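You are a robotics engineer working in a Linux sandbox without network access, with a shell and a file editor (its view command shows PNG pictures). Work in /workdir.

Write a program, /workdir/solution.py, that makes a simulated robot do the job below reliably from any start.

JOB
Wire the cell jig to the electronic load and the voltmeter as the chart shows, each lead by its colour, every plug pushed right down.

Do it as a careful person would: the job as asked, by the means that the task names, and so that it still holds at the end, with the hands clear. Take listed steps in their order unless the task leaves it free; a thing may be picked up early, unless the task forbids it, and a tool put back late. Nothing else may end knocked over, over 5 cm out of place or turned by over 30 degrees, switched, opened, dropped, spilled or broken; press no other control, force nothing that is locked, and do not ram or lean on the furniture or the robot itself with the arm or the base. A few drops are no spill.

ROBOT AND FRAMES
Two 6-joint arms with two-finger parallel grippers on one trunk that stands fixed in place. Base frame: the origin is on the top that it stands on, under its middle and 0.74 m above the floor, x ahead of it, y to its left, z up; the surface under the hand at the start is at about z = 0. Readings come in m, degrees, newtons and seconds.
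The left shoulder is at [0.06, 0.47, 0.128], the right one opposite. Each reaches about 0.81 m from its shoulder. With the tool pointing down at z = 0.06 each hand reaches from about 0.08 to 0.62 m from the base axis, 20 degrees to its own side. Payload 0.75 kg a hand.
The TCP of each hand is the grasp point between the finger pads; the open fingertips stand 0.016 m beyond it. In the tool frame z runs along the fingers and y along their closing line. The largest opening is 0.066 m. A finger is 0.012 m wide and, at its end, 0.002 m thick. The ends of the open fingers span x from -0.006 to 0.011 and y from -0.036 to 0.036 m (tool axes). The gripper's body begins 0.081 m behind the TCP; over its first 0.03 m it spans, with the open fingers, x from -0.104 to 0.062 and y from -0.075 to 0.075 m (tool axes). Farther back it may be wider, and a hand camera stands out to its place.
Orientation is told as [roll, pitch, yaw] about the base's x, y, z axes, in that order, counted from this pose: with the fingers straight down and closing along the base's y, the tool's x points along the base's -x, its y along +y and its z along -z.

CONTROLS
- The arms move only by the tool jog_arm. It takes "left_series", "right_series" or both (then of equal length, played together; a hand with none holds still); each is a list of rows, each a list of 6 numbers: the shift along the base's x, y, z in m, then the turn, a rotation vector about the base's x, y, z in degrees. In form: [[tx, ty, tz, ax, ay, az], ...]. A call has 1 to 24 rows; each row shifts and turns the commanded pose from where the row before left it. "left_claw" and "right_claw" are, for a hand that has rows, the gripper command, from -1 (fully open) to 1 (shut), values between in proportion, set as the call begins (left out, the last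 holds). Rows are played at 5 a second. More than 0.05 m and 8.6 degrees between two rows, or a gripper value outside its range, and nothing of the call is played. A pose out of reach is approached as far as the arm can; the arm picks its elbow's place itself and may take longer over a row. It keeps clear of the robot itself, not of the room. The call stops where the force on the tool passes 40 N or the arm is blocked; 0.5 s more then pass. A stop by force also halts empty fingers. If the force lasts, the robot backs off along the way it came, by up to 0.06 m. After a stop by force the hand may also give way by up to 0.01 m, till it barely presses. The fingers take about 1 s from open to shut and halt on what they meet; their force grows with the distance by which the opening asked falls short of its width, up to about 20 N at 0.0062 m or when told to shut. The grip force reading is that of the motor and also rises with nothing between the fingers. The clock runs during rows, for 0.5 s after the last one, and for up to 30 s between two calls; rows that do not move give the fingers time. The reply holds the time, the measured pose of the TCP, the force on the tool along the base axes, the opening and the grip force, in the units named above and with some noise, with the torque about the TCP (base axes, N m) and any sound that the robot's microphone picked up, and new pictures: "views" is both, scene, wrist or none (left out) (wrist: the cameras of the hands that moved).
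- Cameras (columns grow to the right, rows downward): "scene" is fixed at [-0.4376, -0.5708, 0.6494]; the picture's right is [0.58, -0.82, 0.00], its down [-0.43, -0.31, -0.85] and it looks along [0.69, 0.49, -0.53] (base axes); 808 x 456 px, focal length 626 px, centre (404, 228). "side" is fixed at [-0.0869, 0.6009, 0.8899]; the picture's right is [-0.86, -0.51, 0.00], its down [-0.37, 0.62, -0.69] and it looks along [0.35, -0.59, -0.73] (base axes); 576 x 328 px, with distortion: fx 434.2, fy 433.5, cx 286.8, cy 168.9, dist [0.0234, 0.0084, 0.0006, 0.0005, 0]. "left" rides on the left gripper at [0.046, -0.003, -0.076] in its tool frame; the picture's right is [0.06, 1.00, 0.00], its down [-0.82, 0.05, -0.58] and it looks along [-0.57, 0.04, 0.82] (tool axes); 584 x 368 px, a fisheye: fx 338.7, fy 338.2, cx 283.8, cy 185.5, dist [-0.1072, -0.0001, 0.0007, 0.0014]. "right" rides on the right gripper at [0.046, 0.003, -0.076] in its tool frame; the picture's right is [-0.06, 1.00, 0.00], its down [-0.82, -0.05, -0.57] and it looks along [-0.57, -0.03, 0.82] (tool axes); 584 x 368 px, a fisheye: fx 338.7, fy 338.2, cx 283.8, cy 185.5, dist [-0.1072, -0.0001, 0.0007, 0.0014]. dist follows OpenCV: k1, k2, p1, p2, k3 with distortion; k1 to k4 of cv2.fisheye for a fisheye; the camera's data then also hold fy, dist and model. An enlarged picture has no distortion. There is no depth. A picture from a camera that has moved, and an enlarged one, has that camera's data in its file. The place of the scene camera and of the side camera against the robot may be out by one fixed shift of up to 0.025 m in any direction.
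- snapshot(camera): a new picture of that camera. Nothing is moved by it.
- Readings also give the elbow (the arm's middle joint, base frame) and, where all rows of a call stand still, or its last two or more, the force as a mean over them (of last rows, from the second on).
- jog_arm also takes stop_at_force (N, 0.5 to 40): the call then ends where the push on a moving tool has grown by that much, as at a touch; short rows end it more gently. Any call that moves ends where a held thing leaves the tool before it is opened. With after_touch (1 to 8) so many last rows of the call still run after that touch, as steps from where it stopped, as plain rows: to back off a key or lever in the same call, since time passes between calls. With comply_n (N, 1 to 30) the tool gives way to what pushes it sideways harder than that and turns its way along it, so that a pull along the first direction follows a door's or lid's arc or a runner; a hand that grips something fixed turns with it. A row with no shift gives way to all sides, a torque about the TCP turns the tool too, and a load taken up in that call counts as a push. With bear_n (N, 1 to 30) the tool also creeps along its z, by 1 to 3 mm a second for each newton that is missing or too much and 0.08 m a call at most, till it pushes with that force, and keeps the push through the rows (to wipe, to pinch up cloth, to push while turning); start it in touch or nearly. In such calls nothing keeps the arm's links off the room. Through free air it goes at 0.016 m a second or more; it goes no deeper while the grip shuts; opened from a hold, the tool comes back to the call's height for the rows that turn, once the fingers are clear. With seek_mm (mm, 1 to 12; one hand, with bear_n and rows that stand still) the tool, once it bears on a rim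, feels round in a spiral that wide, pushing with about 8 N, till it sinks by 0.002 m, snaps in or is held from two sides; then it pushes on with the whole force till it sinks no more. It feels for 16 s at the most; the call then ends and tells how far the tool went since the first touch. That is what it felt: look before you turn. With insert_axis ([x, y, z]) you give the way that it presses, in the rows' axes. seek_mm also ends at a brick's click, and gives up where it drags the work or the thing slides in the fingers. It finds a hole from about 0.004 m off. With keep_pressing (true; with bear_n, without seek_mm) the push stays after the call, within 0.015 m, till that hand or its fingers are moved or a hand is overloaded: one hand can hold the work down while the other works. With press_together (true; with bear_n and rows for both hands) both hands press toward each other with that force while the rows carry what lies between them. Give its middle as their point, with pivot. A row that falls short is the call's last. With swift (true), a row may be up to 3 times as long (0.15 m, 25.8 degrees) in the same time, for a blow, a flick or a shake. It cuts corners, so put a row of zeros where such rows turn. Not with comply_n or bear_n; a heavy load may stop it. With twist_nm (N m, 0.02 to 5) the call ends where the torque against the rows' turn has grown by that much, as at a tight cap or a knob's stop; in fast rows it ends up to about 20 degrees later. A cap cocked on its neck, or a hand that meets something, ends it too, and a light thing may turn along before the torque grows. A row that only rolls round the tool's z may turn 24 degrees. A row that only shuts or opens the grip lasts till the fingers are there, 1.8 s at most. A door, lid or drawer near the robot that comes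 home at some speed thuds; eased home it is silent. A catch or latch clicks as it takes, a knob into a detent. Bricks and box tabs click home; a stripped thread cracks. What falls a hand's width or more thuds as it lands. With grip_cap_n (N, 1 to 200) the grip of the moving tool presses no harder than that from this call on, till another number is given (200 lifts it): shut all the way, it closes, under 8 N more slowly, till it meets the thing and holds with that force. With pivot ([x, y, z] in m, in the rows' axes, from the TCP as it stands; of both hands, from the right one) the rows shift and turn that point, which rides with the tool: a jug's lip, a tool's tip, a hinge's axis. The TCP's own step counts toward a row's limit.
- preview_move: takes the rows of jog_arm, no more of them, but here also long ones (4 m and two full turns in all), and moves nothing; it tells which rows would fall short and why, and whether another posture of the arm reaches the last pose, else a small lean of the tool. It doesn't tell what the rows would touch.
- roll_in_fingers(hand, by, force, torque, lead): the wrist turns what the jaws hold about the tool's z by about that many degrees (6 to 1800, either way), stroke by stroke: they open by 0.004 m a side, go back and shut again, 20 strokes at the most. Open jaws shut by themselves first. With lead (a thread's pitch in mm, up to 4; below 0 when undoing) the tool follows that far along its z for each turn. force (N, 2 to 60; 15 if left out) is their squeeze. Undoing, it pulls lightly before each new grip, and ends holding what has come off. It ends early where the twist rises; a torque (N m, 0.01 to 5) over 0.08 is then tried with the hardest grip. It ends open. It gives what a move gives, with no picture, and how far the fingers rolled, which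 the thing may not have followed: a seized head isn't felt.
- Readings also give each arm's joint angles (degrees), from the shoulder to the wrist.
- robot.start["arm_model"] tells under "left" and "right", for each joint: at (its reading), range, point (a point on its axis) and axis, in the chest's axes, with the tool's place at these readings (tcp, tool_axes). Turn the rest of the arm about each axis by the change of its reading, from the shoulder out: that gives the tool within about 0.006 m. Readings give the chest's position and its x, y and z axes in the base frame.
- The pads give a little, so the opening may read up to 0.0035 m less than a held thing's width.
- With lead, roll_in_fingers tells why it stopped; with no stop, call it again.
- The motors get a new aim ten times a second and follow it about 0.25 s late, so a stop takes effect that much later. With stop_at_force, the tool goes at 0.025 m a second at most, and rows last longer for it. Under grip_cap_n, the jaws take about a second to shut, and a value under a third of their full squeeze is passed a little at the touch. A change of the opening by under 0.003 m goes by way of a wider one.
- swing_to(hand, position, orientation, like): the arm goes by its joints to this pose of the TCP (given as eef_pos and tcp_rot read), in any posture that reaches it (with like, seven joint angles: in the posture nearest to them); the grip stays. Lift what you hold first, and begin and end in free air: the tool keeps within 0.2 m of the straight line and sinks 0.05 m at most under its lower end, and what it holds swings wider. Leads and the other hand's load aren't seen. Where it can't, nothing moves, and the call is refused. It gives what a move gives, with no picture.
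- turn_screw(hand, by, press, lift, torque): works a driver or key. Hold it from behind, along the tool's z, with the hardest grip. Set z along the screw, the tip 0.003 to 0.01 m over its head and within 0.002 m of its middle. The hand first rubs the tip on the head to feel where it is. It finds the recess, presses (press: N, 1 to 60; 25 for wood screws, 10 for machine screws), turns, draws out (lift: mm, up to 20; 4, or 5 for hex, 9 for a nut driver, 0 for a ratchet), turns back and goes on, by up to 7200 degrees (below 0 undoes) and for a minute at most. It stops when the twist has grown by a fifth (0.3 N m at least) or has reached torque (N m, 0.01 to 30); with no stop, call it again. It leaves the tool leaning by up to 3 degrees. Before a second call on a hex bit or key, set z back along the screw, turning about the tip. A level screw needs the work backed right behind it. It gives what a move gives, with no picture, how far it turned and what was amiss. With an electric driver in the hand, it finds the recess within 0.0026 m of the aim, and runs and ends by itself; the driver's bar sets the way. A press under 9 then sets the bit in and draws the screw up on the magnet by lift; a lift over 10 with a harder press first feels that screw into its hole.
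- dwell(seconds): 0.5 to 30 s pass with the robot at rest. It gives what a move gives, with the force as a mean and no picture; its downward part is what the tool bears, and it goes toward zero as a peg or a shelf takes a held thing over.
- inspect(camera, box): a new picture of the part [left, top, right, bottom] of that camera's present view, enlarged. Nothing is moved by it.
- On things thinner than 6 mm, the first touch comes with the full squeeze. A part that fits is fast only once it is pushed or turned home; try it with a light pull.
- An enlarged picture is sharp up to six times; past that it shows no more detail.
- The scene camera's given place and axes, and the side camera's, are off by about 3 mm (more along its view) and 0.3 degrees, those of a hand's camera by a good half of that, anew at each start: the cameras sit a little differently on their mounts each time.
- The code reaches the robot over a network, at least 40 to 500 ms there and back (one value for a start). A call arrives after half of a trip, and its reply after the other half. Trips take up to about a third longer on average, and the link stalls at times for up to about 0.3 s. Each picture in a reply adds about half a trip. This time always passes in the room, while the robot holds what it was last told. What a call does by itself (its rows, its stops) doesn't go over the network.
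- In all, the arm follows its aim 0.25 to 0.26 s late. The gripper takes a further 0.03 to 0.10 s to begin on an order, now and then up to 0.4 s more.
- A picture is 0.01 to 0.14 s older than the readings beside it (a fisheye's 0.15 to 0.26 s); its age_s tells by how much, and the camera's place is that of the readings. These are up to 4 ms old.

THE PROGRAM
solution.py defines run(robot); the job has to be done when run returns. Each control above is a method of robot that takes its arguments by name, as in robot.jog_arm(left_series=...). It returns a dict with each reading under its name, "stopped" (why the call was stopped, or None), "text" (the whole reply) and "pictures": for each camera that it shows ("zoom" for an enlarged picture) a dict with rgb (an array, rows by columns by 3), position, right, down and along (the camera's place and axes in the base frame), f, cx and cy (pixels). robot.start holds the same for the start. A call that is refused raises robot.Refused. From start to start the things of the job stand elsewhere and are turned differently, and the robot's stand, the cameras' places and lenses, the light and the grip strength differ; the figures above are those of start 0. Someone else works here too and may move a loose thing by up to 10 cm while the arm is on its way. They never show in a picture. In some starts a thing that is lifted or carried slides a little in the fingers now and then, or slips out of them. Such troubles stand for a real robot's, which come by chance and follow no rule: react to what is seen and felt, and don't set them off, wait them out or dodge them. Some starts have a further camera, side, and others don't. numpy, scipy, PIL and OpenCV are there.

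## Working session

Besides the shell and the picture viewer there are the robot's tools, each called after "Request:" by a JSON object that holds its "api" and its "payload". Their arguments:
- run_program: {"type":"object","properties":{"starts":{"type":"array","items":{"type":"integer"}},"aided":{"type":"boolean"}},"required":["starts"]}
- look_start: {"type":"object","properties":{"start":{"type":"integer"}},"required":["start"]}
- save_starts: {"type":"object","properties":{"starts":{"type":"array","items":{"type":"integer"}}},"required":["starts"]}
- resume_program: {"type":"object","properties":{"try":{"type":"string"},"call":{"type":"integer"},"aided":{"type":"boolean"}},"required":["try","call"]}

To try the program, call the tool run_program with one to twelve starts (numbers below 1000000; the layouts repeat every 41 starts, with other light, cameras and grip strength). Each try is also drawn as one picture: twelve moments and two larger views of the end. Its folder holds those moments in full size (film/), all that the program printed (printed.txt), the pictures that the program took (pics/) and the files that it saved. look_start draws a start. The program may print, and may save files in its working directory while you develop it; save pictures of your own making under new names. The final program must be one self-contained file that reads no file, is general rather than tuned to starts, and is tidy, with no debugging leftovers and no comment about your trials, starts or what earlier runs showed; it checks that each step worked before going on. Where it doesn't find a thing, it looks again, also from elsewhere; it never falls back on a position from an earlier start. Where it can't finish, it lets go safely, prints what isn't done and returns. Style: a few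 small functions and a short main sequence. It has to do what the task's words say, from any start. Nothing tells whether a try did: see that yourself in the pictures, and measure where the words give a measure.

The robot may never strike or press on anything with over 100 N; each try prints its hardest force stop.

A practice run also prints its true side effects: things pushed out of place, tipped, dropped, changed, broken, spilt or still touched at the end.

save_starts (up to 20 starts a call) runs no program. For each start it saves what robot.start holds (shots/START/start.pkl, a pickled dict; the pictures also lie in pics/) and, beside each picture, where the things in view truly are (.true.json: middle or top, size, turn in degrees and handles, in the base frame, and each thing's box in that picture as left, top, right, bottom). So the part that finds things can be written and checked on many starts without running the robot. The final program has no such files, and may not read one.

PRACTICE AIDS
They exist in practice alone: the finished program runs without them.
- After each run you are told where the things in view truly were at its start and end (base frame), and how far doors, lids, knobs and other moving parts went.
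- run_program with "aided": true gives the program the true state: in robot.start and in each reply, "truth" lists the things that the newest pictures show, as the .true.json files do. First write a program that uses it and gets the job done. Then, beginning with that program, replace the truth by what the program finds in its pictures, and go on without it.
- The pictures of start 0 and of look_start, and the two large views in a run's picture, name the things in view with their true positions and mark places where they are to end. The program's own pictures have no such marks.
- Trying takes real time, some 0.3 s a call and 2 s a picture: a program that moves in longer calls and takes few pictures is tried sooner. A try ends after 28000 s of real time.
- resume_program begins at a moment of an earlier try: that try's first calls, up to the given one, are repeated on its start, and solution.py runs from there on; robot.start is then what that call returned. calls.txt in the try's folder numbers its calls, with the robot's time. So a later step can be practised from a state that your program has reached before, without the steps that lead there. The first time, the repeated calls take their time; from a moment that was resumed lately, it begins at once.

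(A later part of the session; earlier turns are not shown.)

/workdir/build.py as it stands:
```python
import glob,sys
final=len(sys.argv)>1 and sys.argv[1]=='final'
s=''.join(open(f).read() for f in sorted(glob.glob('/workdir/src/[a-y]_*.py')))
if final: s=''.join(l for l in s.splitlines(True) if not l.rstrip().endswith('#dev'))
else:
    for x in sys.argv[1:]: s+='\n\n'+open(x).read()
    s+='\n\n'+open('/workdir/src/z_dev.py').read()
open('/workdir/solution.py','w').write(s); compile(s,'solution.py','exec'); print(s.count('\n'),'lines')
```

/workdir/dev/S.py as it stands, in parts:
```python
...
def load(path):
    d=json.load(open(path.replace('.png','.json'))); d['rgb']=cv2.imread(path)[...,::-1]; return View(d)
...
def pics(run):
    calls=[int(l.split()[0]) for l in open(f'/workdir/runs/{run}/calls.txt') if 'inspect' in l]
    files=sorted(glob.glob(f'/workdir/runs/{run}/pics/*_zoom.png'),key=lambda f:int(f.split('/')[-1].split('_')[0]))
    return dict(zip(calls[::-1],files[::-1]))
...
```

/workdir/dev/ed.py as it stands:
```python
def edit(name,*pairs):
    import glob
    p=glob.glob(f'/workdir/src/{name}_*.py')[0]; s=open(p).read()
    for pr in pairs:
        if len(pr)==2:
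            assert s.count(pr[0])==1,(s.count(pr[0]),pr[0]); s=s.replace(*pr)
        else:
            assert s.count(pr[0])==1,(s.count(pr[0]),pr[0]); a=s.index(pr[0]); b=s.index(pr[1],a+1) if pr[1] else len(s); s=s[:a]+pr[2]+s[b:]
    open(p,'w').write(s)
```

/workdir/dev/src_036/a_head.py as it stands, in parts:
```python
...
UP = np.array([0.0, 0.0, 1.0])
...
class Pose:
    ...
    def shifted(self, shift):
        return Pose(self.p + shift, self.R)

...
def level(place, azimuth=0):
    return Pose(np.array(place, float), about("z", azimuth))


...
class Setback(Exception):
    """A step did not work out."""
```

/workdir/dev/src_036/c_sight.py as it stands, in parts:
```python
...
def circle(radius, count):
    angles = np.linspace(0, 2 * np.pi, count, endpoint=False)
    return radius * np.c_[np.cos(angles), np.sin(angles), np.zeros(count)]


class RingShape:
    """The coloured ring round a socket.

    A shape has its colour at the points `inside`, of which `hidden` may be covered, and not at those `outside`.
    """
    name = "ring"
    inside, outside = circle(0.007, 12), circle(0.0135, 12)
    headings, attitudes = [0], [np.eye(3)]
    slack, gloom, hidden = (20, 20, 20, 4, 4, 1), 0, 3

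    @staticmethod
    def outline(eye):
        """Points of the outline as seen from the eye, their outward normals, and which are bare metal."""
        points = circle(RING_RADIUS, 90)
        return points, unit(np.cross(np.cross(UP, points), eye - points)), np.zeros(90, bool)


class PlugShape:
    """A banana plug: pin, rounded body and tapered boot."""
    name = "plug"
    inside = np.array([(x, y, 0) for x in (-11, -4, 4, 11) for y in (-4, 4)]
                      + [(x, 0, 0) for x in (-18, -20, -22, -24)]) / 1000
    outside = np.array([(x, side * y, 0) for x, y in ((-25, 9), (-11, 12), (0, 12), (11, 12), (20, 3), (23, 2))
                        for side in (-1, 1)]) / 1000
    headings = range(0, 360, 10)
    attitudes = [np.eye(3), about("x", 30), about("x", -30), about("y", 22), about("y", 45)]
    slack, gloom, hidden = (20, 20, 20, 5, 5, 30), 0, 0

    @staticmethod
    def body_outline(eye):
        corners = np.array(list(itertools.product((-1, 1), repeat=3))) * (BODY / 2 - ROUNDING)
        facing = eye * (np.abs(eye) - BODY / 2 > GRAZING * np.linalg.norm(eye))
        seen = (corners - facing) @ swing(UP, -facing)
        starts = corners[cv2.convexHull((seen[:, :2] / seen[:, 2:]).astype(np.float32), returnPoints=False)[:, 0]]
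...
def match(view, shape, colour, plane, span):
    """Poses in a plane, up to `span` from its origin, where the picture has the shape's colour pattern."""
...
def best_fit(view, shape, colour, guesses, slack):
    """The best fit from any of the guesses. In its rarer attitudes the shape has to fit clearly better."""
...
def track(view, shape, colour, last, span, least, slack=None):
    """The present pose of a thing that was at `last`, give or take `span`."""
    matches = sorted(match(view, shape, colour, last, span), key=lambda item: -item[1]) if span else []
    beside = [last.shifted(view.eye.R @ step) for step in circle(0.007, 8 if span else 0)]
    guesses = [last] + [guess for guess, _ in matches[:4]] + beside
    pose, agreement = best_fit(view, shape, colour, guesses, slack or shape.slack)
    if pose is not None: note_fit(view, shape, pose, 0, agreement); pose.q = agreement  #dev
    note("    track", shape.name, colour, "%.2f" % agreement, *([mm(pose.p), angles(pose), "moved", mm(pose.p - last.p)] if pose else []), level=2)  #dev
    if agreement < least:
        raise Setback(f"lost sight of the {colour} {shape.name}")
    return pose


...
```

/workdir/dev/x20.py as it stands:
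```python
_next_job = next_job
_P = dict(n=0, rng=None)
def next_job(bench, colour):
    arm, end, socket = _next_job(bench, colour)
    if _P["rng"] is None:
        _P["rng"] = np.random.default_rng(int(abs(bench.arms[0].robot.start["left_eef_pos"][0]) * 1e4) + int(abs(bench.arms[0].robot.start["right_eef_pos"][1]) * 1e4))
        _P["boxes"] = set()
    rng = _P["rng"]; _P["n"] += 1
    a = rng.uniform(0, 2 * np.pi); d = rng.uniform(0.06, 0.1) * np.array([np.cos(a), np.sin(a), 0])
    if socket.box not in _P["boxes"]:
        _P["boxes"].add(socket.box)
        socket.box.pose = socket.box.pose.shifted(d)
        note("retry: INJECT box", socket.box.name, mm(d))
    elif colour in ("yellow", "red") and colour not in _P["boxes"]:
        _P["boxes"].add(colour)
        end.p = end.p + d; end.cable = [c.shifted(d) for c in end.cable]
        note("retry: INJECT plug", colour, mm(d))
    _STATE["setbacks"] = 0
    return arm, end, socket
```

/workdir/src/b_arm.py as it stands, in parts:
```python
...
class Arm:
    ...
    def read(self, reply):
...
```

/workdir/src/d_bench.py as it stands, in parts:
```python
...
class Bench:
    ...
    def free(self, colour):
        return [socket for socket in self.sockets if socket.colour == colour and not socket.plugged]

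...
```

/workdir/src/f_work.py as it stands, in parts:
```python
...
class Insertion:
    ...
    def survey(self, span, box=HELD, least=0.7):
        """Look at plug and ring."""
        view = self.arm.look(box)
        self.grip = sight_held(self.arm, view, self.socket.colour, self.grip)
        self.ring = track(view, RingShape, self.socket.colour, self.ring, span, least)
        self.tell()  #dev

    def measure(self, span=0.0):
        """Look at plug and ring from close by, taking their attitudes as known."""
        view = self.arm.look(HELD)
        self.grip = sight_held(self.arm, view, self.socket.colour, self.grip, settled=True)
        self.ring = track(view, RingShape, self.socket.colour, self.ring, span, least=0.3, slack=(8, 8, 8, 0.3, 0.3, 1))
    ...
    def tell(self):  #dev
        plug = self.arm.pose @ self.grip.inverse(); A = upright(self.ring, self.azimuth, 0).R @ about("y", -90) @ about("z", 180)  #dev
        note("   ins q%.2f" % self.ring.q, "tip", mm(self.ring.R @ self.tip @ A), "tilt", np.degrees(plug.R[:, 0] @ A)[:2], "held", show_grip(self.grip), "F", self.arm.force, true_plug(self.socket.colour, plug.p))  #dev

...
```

```bash
cd /workdir/dev && cat S.py; cat > t22.py <<'EOF'
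"""ring tracking: single plane against several heights"""
import sys,re,glob,time
from S import *
from multiprocessing import Pool
def cases():
    for d in sorted(glob.glob('/workdir/runs/03[4-7]_*')):
        run=d.split('/')[-1]; L=open(d+'/log2.txt').read().split('\n'); ins=False
        for l in L:
            if ' insert ' in l: ins=True
            if 'DONE' in l or 'SETBACK' in l or 'lay down' in l: ins=False
            m=re.match(r'\s*(\d+)\s+\S+\s+track ring (\w+) ([\d.]+) \[(.*?)\] ypr\[(.*?)\] moved \[(.*?)\]',l)
            if m and ins:
                f=lambda s:np.array([float(x) for x in s.split()])
                if float(m[3])<0.7: yield run,int(m[1]),m[2],float(m[3]),(f(m[4])-f(m[6]))/1000,f(m[5]), any(re.match(r'\s*%s\s.*lost sight'%m[1],x) for x in L)
def track2(view,shape,colour,last,span,lifts):
    matches=sorted((m for k in lifts for m in match(view,shape,colour,last.shifted(k*UP),span)),key=lambda i:-i[1])
    beside=[last.shifted(view.eye.R@s) for s in circle(0.007,8)]
    return best_fit(view,shape,colour,[last]+[g for g,_ in matches[:4]]+beside,shape.slack)
def one(c):
    run,n,colour,q,p,ypr,lost=c
    v=load(pics(run)[n]); last=Pose(p,Rotation.from_euler('ZYX',ypr,degrees=True).as_matrix())
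    wide=v.f<700; span=0.08 if wide else 0.03
    out=[track2(v,RingShape,colour,last,span,l) for l in ([0],[0,-span/3,span/3],[0,-0.012,0.012,-0.024,0.024])]
    return '%s %d %s q%.2f %s | '%(run,n,colour,q,'W' if wide else 'H')+' | '.join('%.2f %s'%(a,np.round((b.p-p)*1000)) for b,a in out)
if __name__=='__main__':
    C=[c for c in cases() if c[-1]]
    with Pool(6) as P:
        for s in P.imap(one,C): print(s)
EOF
python t22.py
```

```text
import glob,json,cv2,numpy as np
np.set_printoptions(precision=4, suppress=True, linewidth=200)
for _f in sorted(glob.glob('/workdir/src/[a-y]_*.py')): exec(compile(open(_f).read(),_f,'exec'))
def load(path):
    d=json.load(open(path.replace('.png','.json'))); d['rgb']=cv2.imread(path)[...,::-1]; return View(d)
BGR=dict(red=(0,0,255),yellow=(0,255,255),blue=(255,80,0),black=(255,255,255))
def draw(im,v,shape,pose,col=(0,255,0),k=1):
    X,N,m=shape.outline(pose.to_local(v.eye.p))
    for q in v.pixel(pose.to_base(X)):
        if abs(q).max()<5000: cv2.circle(im,tuple(np.round(((q+.5)*k-.5)*16).astype(int).tolist()),10,col,-1,cv2.LINE_AA,4)
def note(*a,**k): pass
note_fit=note_move=note_look=true_plug=note
def mm(v): return "[" + " ".join("%.1f" % (1000 * x) for x in np.ravel(v)) + "]"
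def angles(pose): return "ypr[%.0f %.1f %.1f]" % tuple(Rotation.from_matrix(pose.R).as_euler("ZYX", degrees=True))
def pics(run):
    calls=[int(l.split()[0]) for l in open(f'/workdir/runs/{run}/calls.txt') if 'inspect' in l]
    files=sorted(glob.glob(f'/workdir/runs/{run}/pics/*_zoom.png'),key=lambda f:int(f.split('/')[-1].split('_')[0]))
    return dict(zip(calls[::-1],files[::-1]))
def fits(run): return [json.loads(l) for l in open(f'/workdir/runs/{run}/fits.jsonl')]
def crop(v,shape,pose,colour,label='',w=200,h=380,span=0.075):
    c=v.pixel(pose.p+pose.R[:,0]*0.003); k=h/(v.f/v.eye.to_local(pose.p)[2]*span)
    M=np.array([[k,0,w/2-c[0]*k],[0,k,h/2-c[1]*k]])
    im=cv2.warpAffine((255*(v.rgb[...,::-1]/255)**0.6).astype(np.uint8),M,(w,h),flags=cv2.INTER_CUBIC)
    X,N,m=shape.outline(pose.to_local(v.eye.p))
    o,s=edge_offsets(v,pose.to_base(X),N@pose.R.T,m,colour,0.0005,shape.gloom); o=abs(o).min(1); f=o<1
    for q,oo,ff in zip(v.pixel(pose.to_base(X)),o,f):
        q=M@np.r_[q,1]
        if abs(q).max()<3000: cv2.circle(im,tuple(np.round(q*16).astype(int).tolist()),14,(0,0,255) if not ff else (0,255,0) if abs(oo)<0.00015 else (0,255,255),-1,cv2.LINE_AA,4)
    cv2.putText(im,label,(2,14),0,0.42,(255,0,255),1)
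    return im
034_start3077 401 red q0.51 W | 0.52 [17.  4.  0.] | 0.52 [17.  4.  0.] | 0.58 [ 61.  14. -10.]
034_start3081 301 red q0.55 W | 0.55 [0. 1. 0.] | 0.55 [0. 1. 0.] | 0.55 [0. 1. 0.]
034_start3112 135 blue q0.14 W | 0.15 [-3.  1.  6.] | 0.59 [-45. -10.  26.] | 0.59 [-44. -10.  26.]
035_start4114 318 red q0.21 W | 0.21 [-4.  6. 18.] | 0.30 [ 1.  2. 32.] | 0.28 [ 1.  2. 32.]
035_start4123 155 blue q0.66 W | 0.67 [8. 5. 2.] | 0.67 [8. 5. 2.] | 0.67 [8. 5. 2.]
035_start4123 259 yellow q0.65 W | 0.66 [14.  2. -1.] | 0.66 [14.  2. -1.] | 0.66 [14.  2. -1.]
035_start4124 430 red q0.65 W | 0.64 [-6.  0.  0.] | 0.64 [-6.  0.  0.] | 0.65 [-1.  0. -3.]
035_start4124 432 red q0.69 W | 0.69 [-2.  1. -4.] | 0.69 [-2.  1. -4.] | 0.69 [-2.  1. -4.]
035_start4128 395 red q0.13 W | 0.67 [21. -0.  5.] | 0.67 [21. -0.  5.] | 0.67 [21. -0.  5.]
035_start4128 397 red q0.01 W | 0.01 [ 0. -5. -7.] | 0.21 [-34.  -4.  29.] | 0.74 [19. -1. 12.]
035_start4128 401 red q0.00 W | 0.00 [ 0. -0. -7.] | 0.80 [17. -9. 18.] | 0.81 [17. -9. 18.]
035_start4129 152 blue q0.63 W | 0.64 [ 33. -17.   3.] | 0.64 [ 33. -17.   3.] | 0.64 [ 7. -4. 14.]
035_start4129 300 red q0.68 W | 0.68 [-2. -1. -0.] | 0.68 [-2. -1. -0.] | 0.68 [-2. -1. -0.]
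035_start4135 199 blue q0.25 W | 0.37 [-2.  8.  9.] | 0.92 [ 0. 43. 20.] | 0.94 [ 1. 43. 20.]
035_start4135 253 red q0.05 W | 0.05 [-1.  1.  6.] | 0.97 [-4. 25. 19.] | 0.98 [-4. 25. 19.]
035_start4135 417 yellow q0.01 W | 0.00 [-0. -0.  7.] | 0.98 [-1. 42. 20.] | 0.98 [-1. 42. 19.]
036_start5138 39 black q0.31 W | 0.98 [-2. 28. 18.] | 0.96 [-3. 27. 19.] | 0.96 [-3. 27. 19.]
036_start5138 143 blue q0.10 W | 0.09 [ -2. -12.  10.] | 0.09 [ -2. -12.  10.] | 0.09 [ -2. -12.  10.]
036_start5138 338 yellow q0.66 W | 0.67 [-25.  16. -12.] | 0.67 [-25.  16. -12.] | 0.67 [-24.  16. -12.]
036_start5142 270 yellow q0.69 W | 0.69 [-7. -5.  5.] | 0.69 [-7. -5.  5.] | 0.69 [-7. -5.  5.]
037_start5145 40 black q0.26 W | 0.98 [85. 22. -1.] | 0.98 [85. 22. -1.] | 0.91 [80. 22.  1.]
037_start5145 87 black q0.25 W | 0.25 [ -2. -12.   6.] | 0.26 [ 33. -22. -25.] | 0.26 [ 26. -22. -22.]
037_start5145 222 blue q0.14 W | 0.14 [1. 3. 8.] | 0.14 [1. 3. 8.] | 0.14 [1. 3. 8.]
037_start5145 224 blue q0.19 W | 0.19 [ 2. -1.  7.] | 0.19 [ 2. -1.  7.] | 0.19 [ 2. -1.  7.]
037_start5145 317 yellow q0.23 W | 0.24 [-6. 10.  2.] | 0.24 [-6. 10.  2.] | 0.24 [-6. 10.  2.]
037_start5145 319 yellow q0.14 W | 0.14 [ 3. -3. -1.] | 0.14 [ 3. -3. -1.] | 0.14 [ 3. -3. -1.]
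037_start5145 321 yellow q0.20 W | 0.21 [-2. -6.  5.] | 0.21 [-2. -6.  5.] | 0.22 [ -9.  16. -38.]
037_start5146 39 black q0.34 W | 0.34 [ 3. -6.  3.] | 0.58 [ 36. -63.  21.] | 0.80 [ 81. -44.  -3.]
037_start5146 41 black q0.11 W | 0.11 [3. 6. 5.] | 0.30 [ -6. -52.  29.] | 0.30 [ -6. -52.  28.]
037_start5146 43 black q0.00 W | 0.00 [3. 5. 4.] | 0.00 [3. 5. 4.] | 0.00 [3. 5. 4.]
037_start5146 151 black q0.20 W | 0.20 [-2.  1.  8.] | 0.31 [ 49. -61. -26.] | 0.31 [ 42. -62. -28.]
037_start5146 153 black q0.21 W | 0.20 [ 3. -8.  8.] | 0.28 [ 10. -58.  18.] | 0.28 [ 11. -59.  17.]
037_start5146 282 blue q0.28 W | 0.22 [ -2. -16.  18.] | 0.22 [ -2. -16.  18.] | 0.22 [ -2. -16.  18.]
037_start5146 284 blue q0.00 W | 0.00 [1. 2. 7.] | 0.23 [-21.  65.  30.] | 0.20 [-25.  69.  14.]
037_start5146 396 yellow q0.10 W | 0.09 [ -3. -14.  -4.] | 0.09 [ -3. -14.  -4.] | 0.99 [-16. -85.  -0.]
037_start5146 504 red q0.08 W | 0.08 [-1. 10. -6.] | 0.08 [-1. 10. -6.] | 0.08 [-1. 10. -6.]
037_start5146 506 red q0.00 W | 0.00 [2. 0. 7.] | 0.00 [2. 0. 7.] | 0.00 [2. 0. 7.]
037_start5146 510 red q0.63 W | 0.64 [-22. -17.   3.] | 0.64 [-22. -17.   3.] | 0.64 [-22. -17.   3.]
037_start5147 91 black q0.46 W | 0.38 [28.  8. -5.] | 0.38 [28.  8. -5.] | 0.49 [ 38. -29.   9.]
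037_start5147 93 black q0.22 W | 0.25 [  6.  -9. -15.] | 0.25 [  6.  -9. -15.] | 0.25 [  6.  -9. -15.]
037_start5147 95 black q0.23 W | 0.21 [ -4. -14.  16.] | 0.21 [ -4. -14.  16.] | 0.21 [ -4. -14.  16.]
037_start5147 224 blue q0.14 W | 0.14 [ 8. -6.  8.] | 0.14 [ 8. -6.  8.] | 0.14 [ 8. -6.  8.]
037_start5147 226 blue q0.30 W | 0.00 [1. 2. 7.] | 0.30 [14. 40. 32.] | 0.30 [14. 41. 31.]
037_start5147 228 blue q0.00 W | 0.00 [-3.  5.  4.] | 0.00 [-3.  5.  4.] | 0.00 [-3.  5.  4.]
037_start5148 53 black q0.12 W | 0.87 [ 5.  2. 12.] | 0.87 [ 5.  2. 12.] | 0.87 [ 5.  2. 12.]
037_start5148 55 black q0.18 W | 0.21 [-11.  41.  -0.] | 0.43 [-29.  -4.  24.] | 0.44 [-29.  -4.  24.]
037_start5148 59 black q0.05 W | 0.89 [ 4.  4. 15.] | 0.89 [ 4.  4. 15.] | 0.89 [ 4.  4. 15.]
037_start5148 114 black q0.47 W | 0.50 [ 30. -57.  -4.] | 0.50 [ 30. -57.  -4.] | 0.50 [ 30. -57.  -4.]
037_start5148 116 black q0.36 W | 0.37 [ 36. -43.  -6.] | 0.35 [ 44. -11.  -8.] | 0.37 [ 34. -43.  -4.]
037_start5148 204 blue q0.03 W | 0.03 [ 3. 10.  3.] | 0.03 [ 3. 10.  3.] | 0.03 [ 3. 10.  3.]
037_start5153 42 black q0.39 W | 0.40 [27. 52.  1.] | 0.35 [-11.   9.   8.] | 0.35 [-11.   9.   8.]
037_start5153 44 black q0.36 W | 0.37 [ -9. -50.   7.] | 0.37 [ -9. -50.   7.] | 0.37 [ -9. -50.   7.]
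037_start5153 142 black q0.34 W | 0.39 [34. 40. -6.] | 0.39 [34. 40. -6.] | 0.58 [ 91.  60. -30.]
037_start5153 146 black q0.33 W | 0.75 [20.  8. 11.] | 0.75 [20.  8. 11.] | 0.75 [19.  8. 11.]
037_start5153 148 black q0.30 W | 0.32 [-25.  -2.   7.] | 0.35 [-15.  -4.  28.] | 0.32 [-25.  -2.   7.]
037_start5153 152 black q0.00 W | 0.00 [-0. -0. -7.] | 0.80 [24.  4. 18.] | 0.80 [24.  4. 18.]
037_start5153 155 black q0.67 W | 0.67 [19. 10.  9.] | 0.67 [19. 10.  9.] | 0.68 [18.  9.  9.]
037_start5153 237 blue q0.24 W | 0.25 [-10.  -9.   4.] | 0.25 [-10.  -9.   4.] | 0.25 [-10.  -9.   4.]
037_start5153 239 blue q0.16 W | 0.16 [-5. -6. -7.] | 0.32 [-46. -42.  31.] | 0.32 [-46. -42.  31.]
037_start5153 241 blue q0.33 W | 0.29 [-20.  12.  19.] | 0.36 [-28. -47.  30.] | 0.37 [-27. -49.  28.]
037_start5153 283 blue q0.61 W | 0.58 [-40. -55.   6.] | 0.99 [  8.  39. -26.] | 0.99 [  7.  39. -26.]
037_start5153 287 blue q0.14 W | 0.98 [22. 22.  1.] | 0.98 [22. 22.  1.] | 0.98 [22. 22.  1.]
037_start5153 289 blue q0.11 W | 0.95 [25. 22.  4.] | 0.95 [25. 22.  4.] | 0.95 [25. 22.  4.]
037_start5153 293 blue q0.13 W | 0.22 [ 11.  -1. -12.] | 0.31 [ 45. -16.  20.] | 0.94 [22. 15.  9.]
037_start5153 330 blue q0.63 W | 0.63 [ 9. -5.  5.] | 0.63 [ 9. -5.  5.] | 0.63 [ 9. -5.  5.]
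037_start5153 399 blue q0.31 W | 0.39 [ 7.  4. 10.] | 0.51 [34.  6. 23.] | 0.94 [90. -3.  5.]
037_start5153 403 blue q0.43 W | 0.42 [-5. 14.  6.] | 0.42 [-5. 14.  6.] | 0.45 [ 34. -63. -25.]
037_start5153 405 blue q0.32 W | 0.41 [-14.  15.   7.] | 0.41 [-14.  15.   7.] | 0.44 [-10.   6.  13.]
037_start5153 463 yellow q0.06 W | 0.06 [ 1. -4. 10.] | 0.39 [29. -3. 26.] | 0.46 [62. -2. 12.]
037_start5161 270 red q0.63 W | 0.63 [-1. -0.  0.] | 0.63 [-1. -0.  0.] | 0.63 [-1. -0.  0.]
037_start5161 387 red q0.00 W | 0.00 [0. 1. 7.] | 0.48 [-52.  -6.  24.] | 0.96 [-47. -75.   4.]
```

```bash
cd /workdir/dev && python - <<'EOF'
from ed import edit
edit('c',
('''    headings, attitudes = [0], [np.eye(3)]
''','''    headings, heights, attitudes = [0], (0, 0.012, -0.012, 0.024, -0.024), [np.eye(3)]
'''),
('''    headings = range(0, 360, 10)
''','''    headings, heights = range(0, 360, 10), [0]
'''),
('''    matches = sorted(match(view, shape, colour, last, span), key=lambda item: -item[1]) if span else []
    beside = [last.shifted(view.eye.R @ step) for step in circle(0.007, 8 if span else 0)]
    guesses = [last] + [guess for guess, _ in matches[:4]] + beside
''','''    guesses = [last]
    for height in (height for height in shape.heights if abs(height) < span):
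        matches = match(view, shape, colour, last.shifted(height * UP), np.sqrt(span ** 2 - height ** 2))
        guesses += [guess for guess, _ in sorted(matches, key=lambda item: -item[1])[:4]]
    guesses += [last.shifted(view.eye.R @ step) for step in circle(0.007, 8 if span else 0)]
'''))
edit('f',
('''        self.ring = track(view, RingShape, self.socket.colour, self.ring, span, least)
        self.tell()  #dev
''','''        self.ring = track(view, RingShape, self.socket.colour, self.ring, span, least)
        self.tell()  #dev
        nearest = min(self.bench.free(self.socket.colour), key=lambda each: np.linalg.norm(each.place - self.ring.p))
        if nearest is not self.socket:
            self.ring = level(self.socket.place)
            raise Setback(f"took {nearest} for {self.socket}")
'''))
EOF
cat > t22.py <<'EOF'
"""ring tracking: logged result against the present track()"""
import sys,re,glob,time
from S import *
from multiprocessing import Pool
def cases():
    for d in sorted(glob.glob('/workdir/runs/03[4-6]_*')):
        run=d.split('/')[-1]; L=open(d+'/log2.txt').read().split('\n'); ins=False
        for l in L:
            if ' insert ' in l: ins=True; k=0
            if 'DONE' in l or 'SETBACK' in l or 'lay down' in l: ins=False
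            m=re.match(r'\s*(\d+)\s+\S+\s+track ring (\w+) ([\d.]+) \[(.*?)\] ypr\[(.*?)\] moved \[(.*?)\]',l)
            if m and ins:
                f=lambda s:np.array([float(x) for x in s.split()]); k+=1
                if float(m[3])<0.75 and k<=5: yield run,int(m[1]),m[2],float(m[3]),(f(m[4])-f(m[6]))/1000,f(m[5]),k,f(m[4])/1000
def one(c):
    run,n,colour,q,p,ypr,k,was=c
    v=load(pics(run)[n]); last=Pose(p,Rotation.from_euler('ZYX',ypr,degrees=True).as_matrix())
    t=time.process_time()
    r=track(v,RingShape,colour,last,[0.08,0.03,0.03,0.015,0.015][k-1],-1,(8,8,8,.3,.3,1) if k>3 else None)
    return np.linalg.norm(r.p-was)>0.002,'%s %d %s k%d q%.2f -> %.2f %s  %.2fs'%(run,n,colour,k,q,r.q,np.round((r.p-was)*1000),time.process_time()-t)
if __name__=='__main__':
    C=list(cases()); print(len(C))
    with Pool(6) as P:
        for odd,s in P.imap(one,C):
            if odd: print(s)
EOF
python t22.py
```

```text
37
034_start3077 401 red k1 q0.51 -> 0.58 [ 43.   9. -10.]  0.25s
034_start3101 132 blue k1 q0.72 -> 0.74 [10. -6. -6.]  0.32s
034_start3112 135 blue k1 q0.14 -> 0.59 [-44. -11.  20.]  0.23s
035_start4114 318 red k3 q0.21 -> 0.21 [ 1. -1. -3.]  0.22s
035_start4124 430 red k2 q0.65 -> 0.65 [ 5.  0. -3.]  0.27s
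035_start4128 395 red k2 q0.13 -> 0.65 [6. 6. 0.]  0.18s
035_start4128 397 red k3 q0.01 -> 0.75 [18. -1. 19.]  0.19s
035_start4129 152 blue k1 q0.63 -> 0.64 [-26.  13.  10.]  0.25s
035_start4135 199 blue k1 q0.25 -> 0.94 [-14.  44.  18.]  0.11s
035_start4135 253 red k1 q0.05 -> 0.99 [-5. 23. 14.]  0.07s
035_start4135 417 yellow k1 q0.01 -> 0.99 [-2. 37. 22.]  0.08s
036_start5138 39 black k1 q0.31 -> 0.98 [ 10. -39.  25.]  0.12s
```

```bash
cd /workdir && python build.py dev/x20.py
```

```text
1390 lines
```

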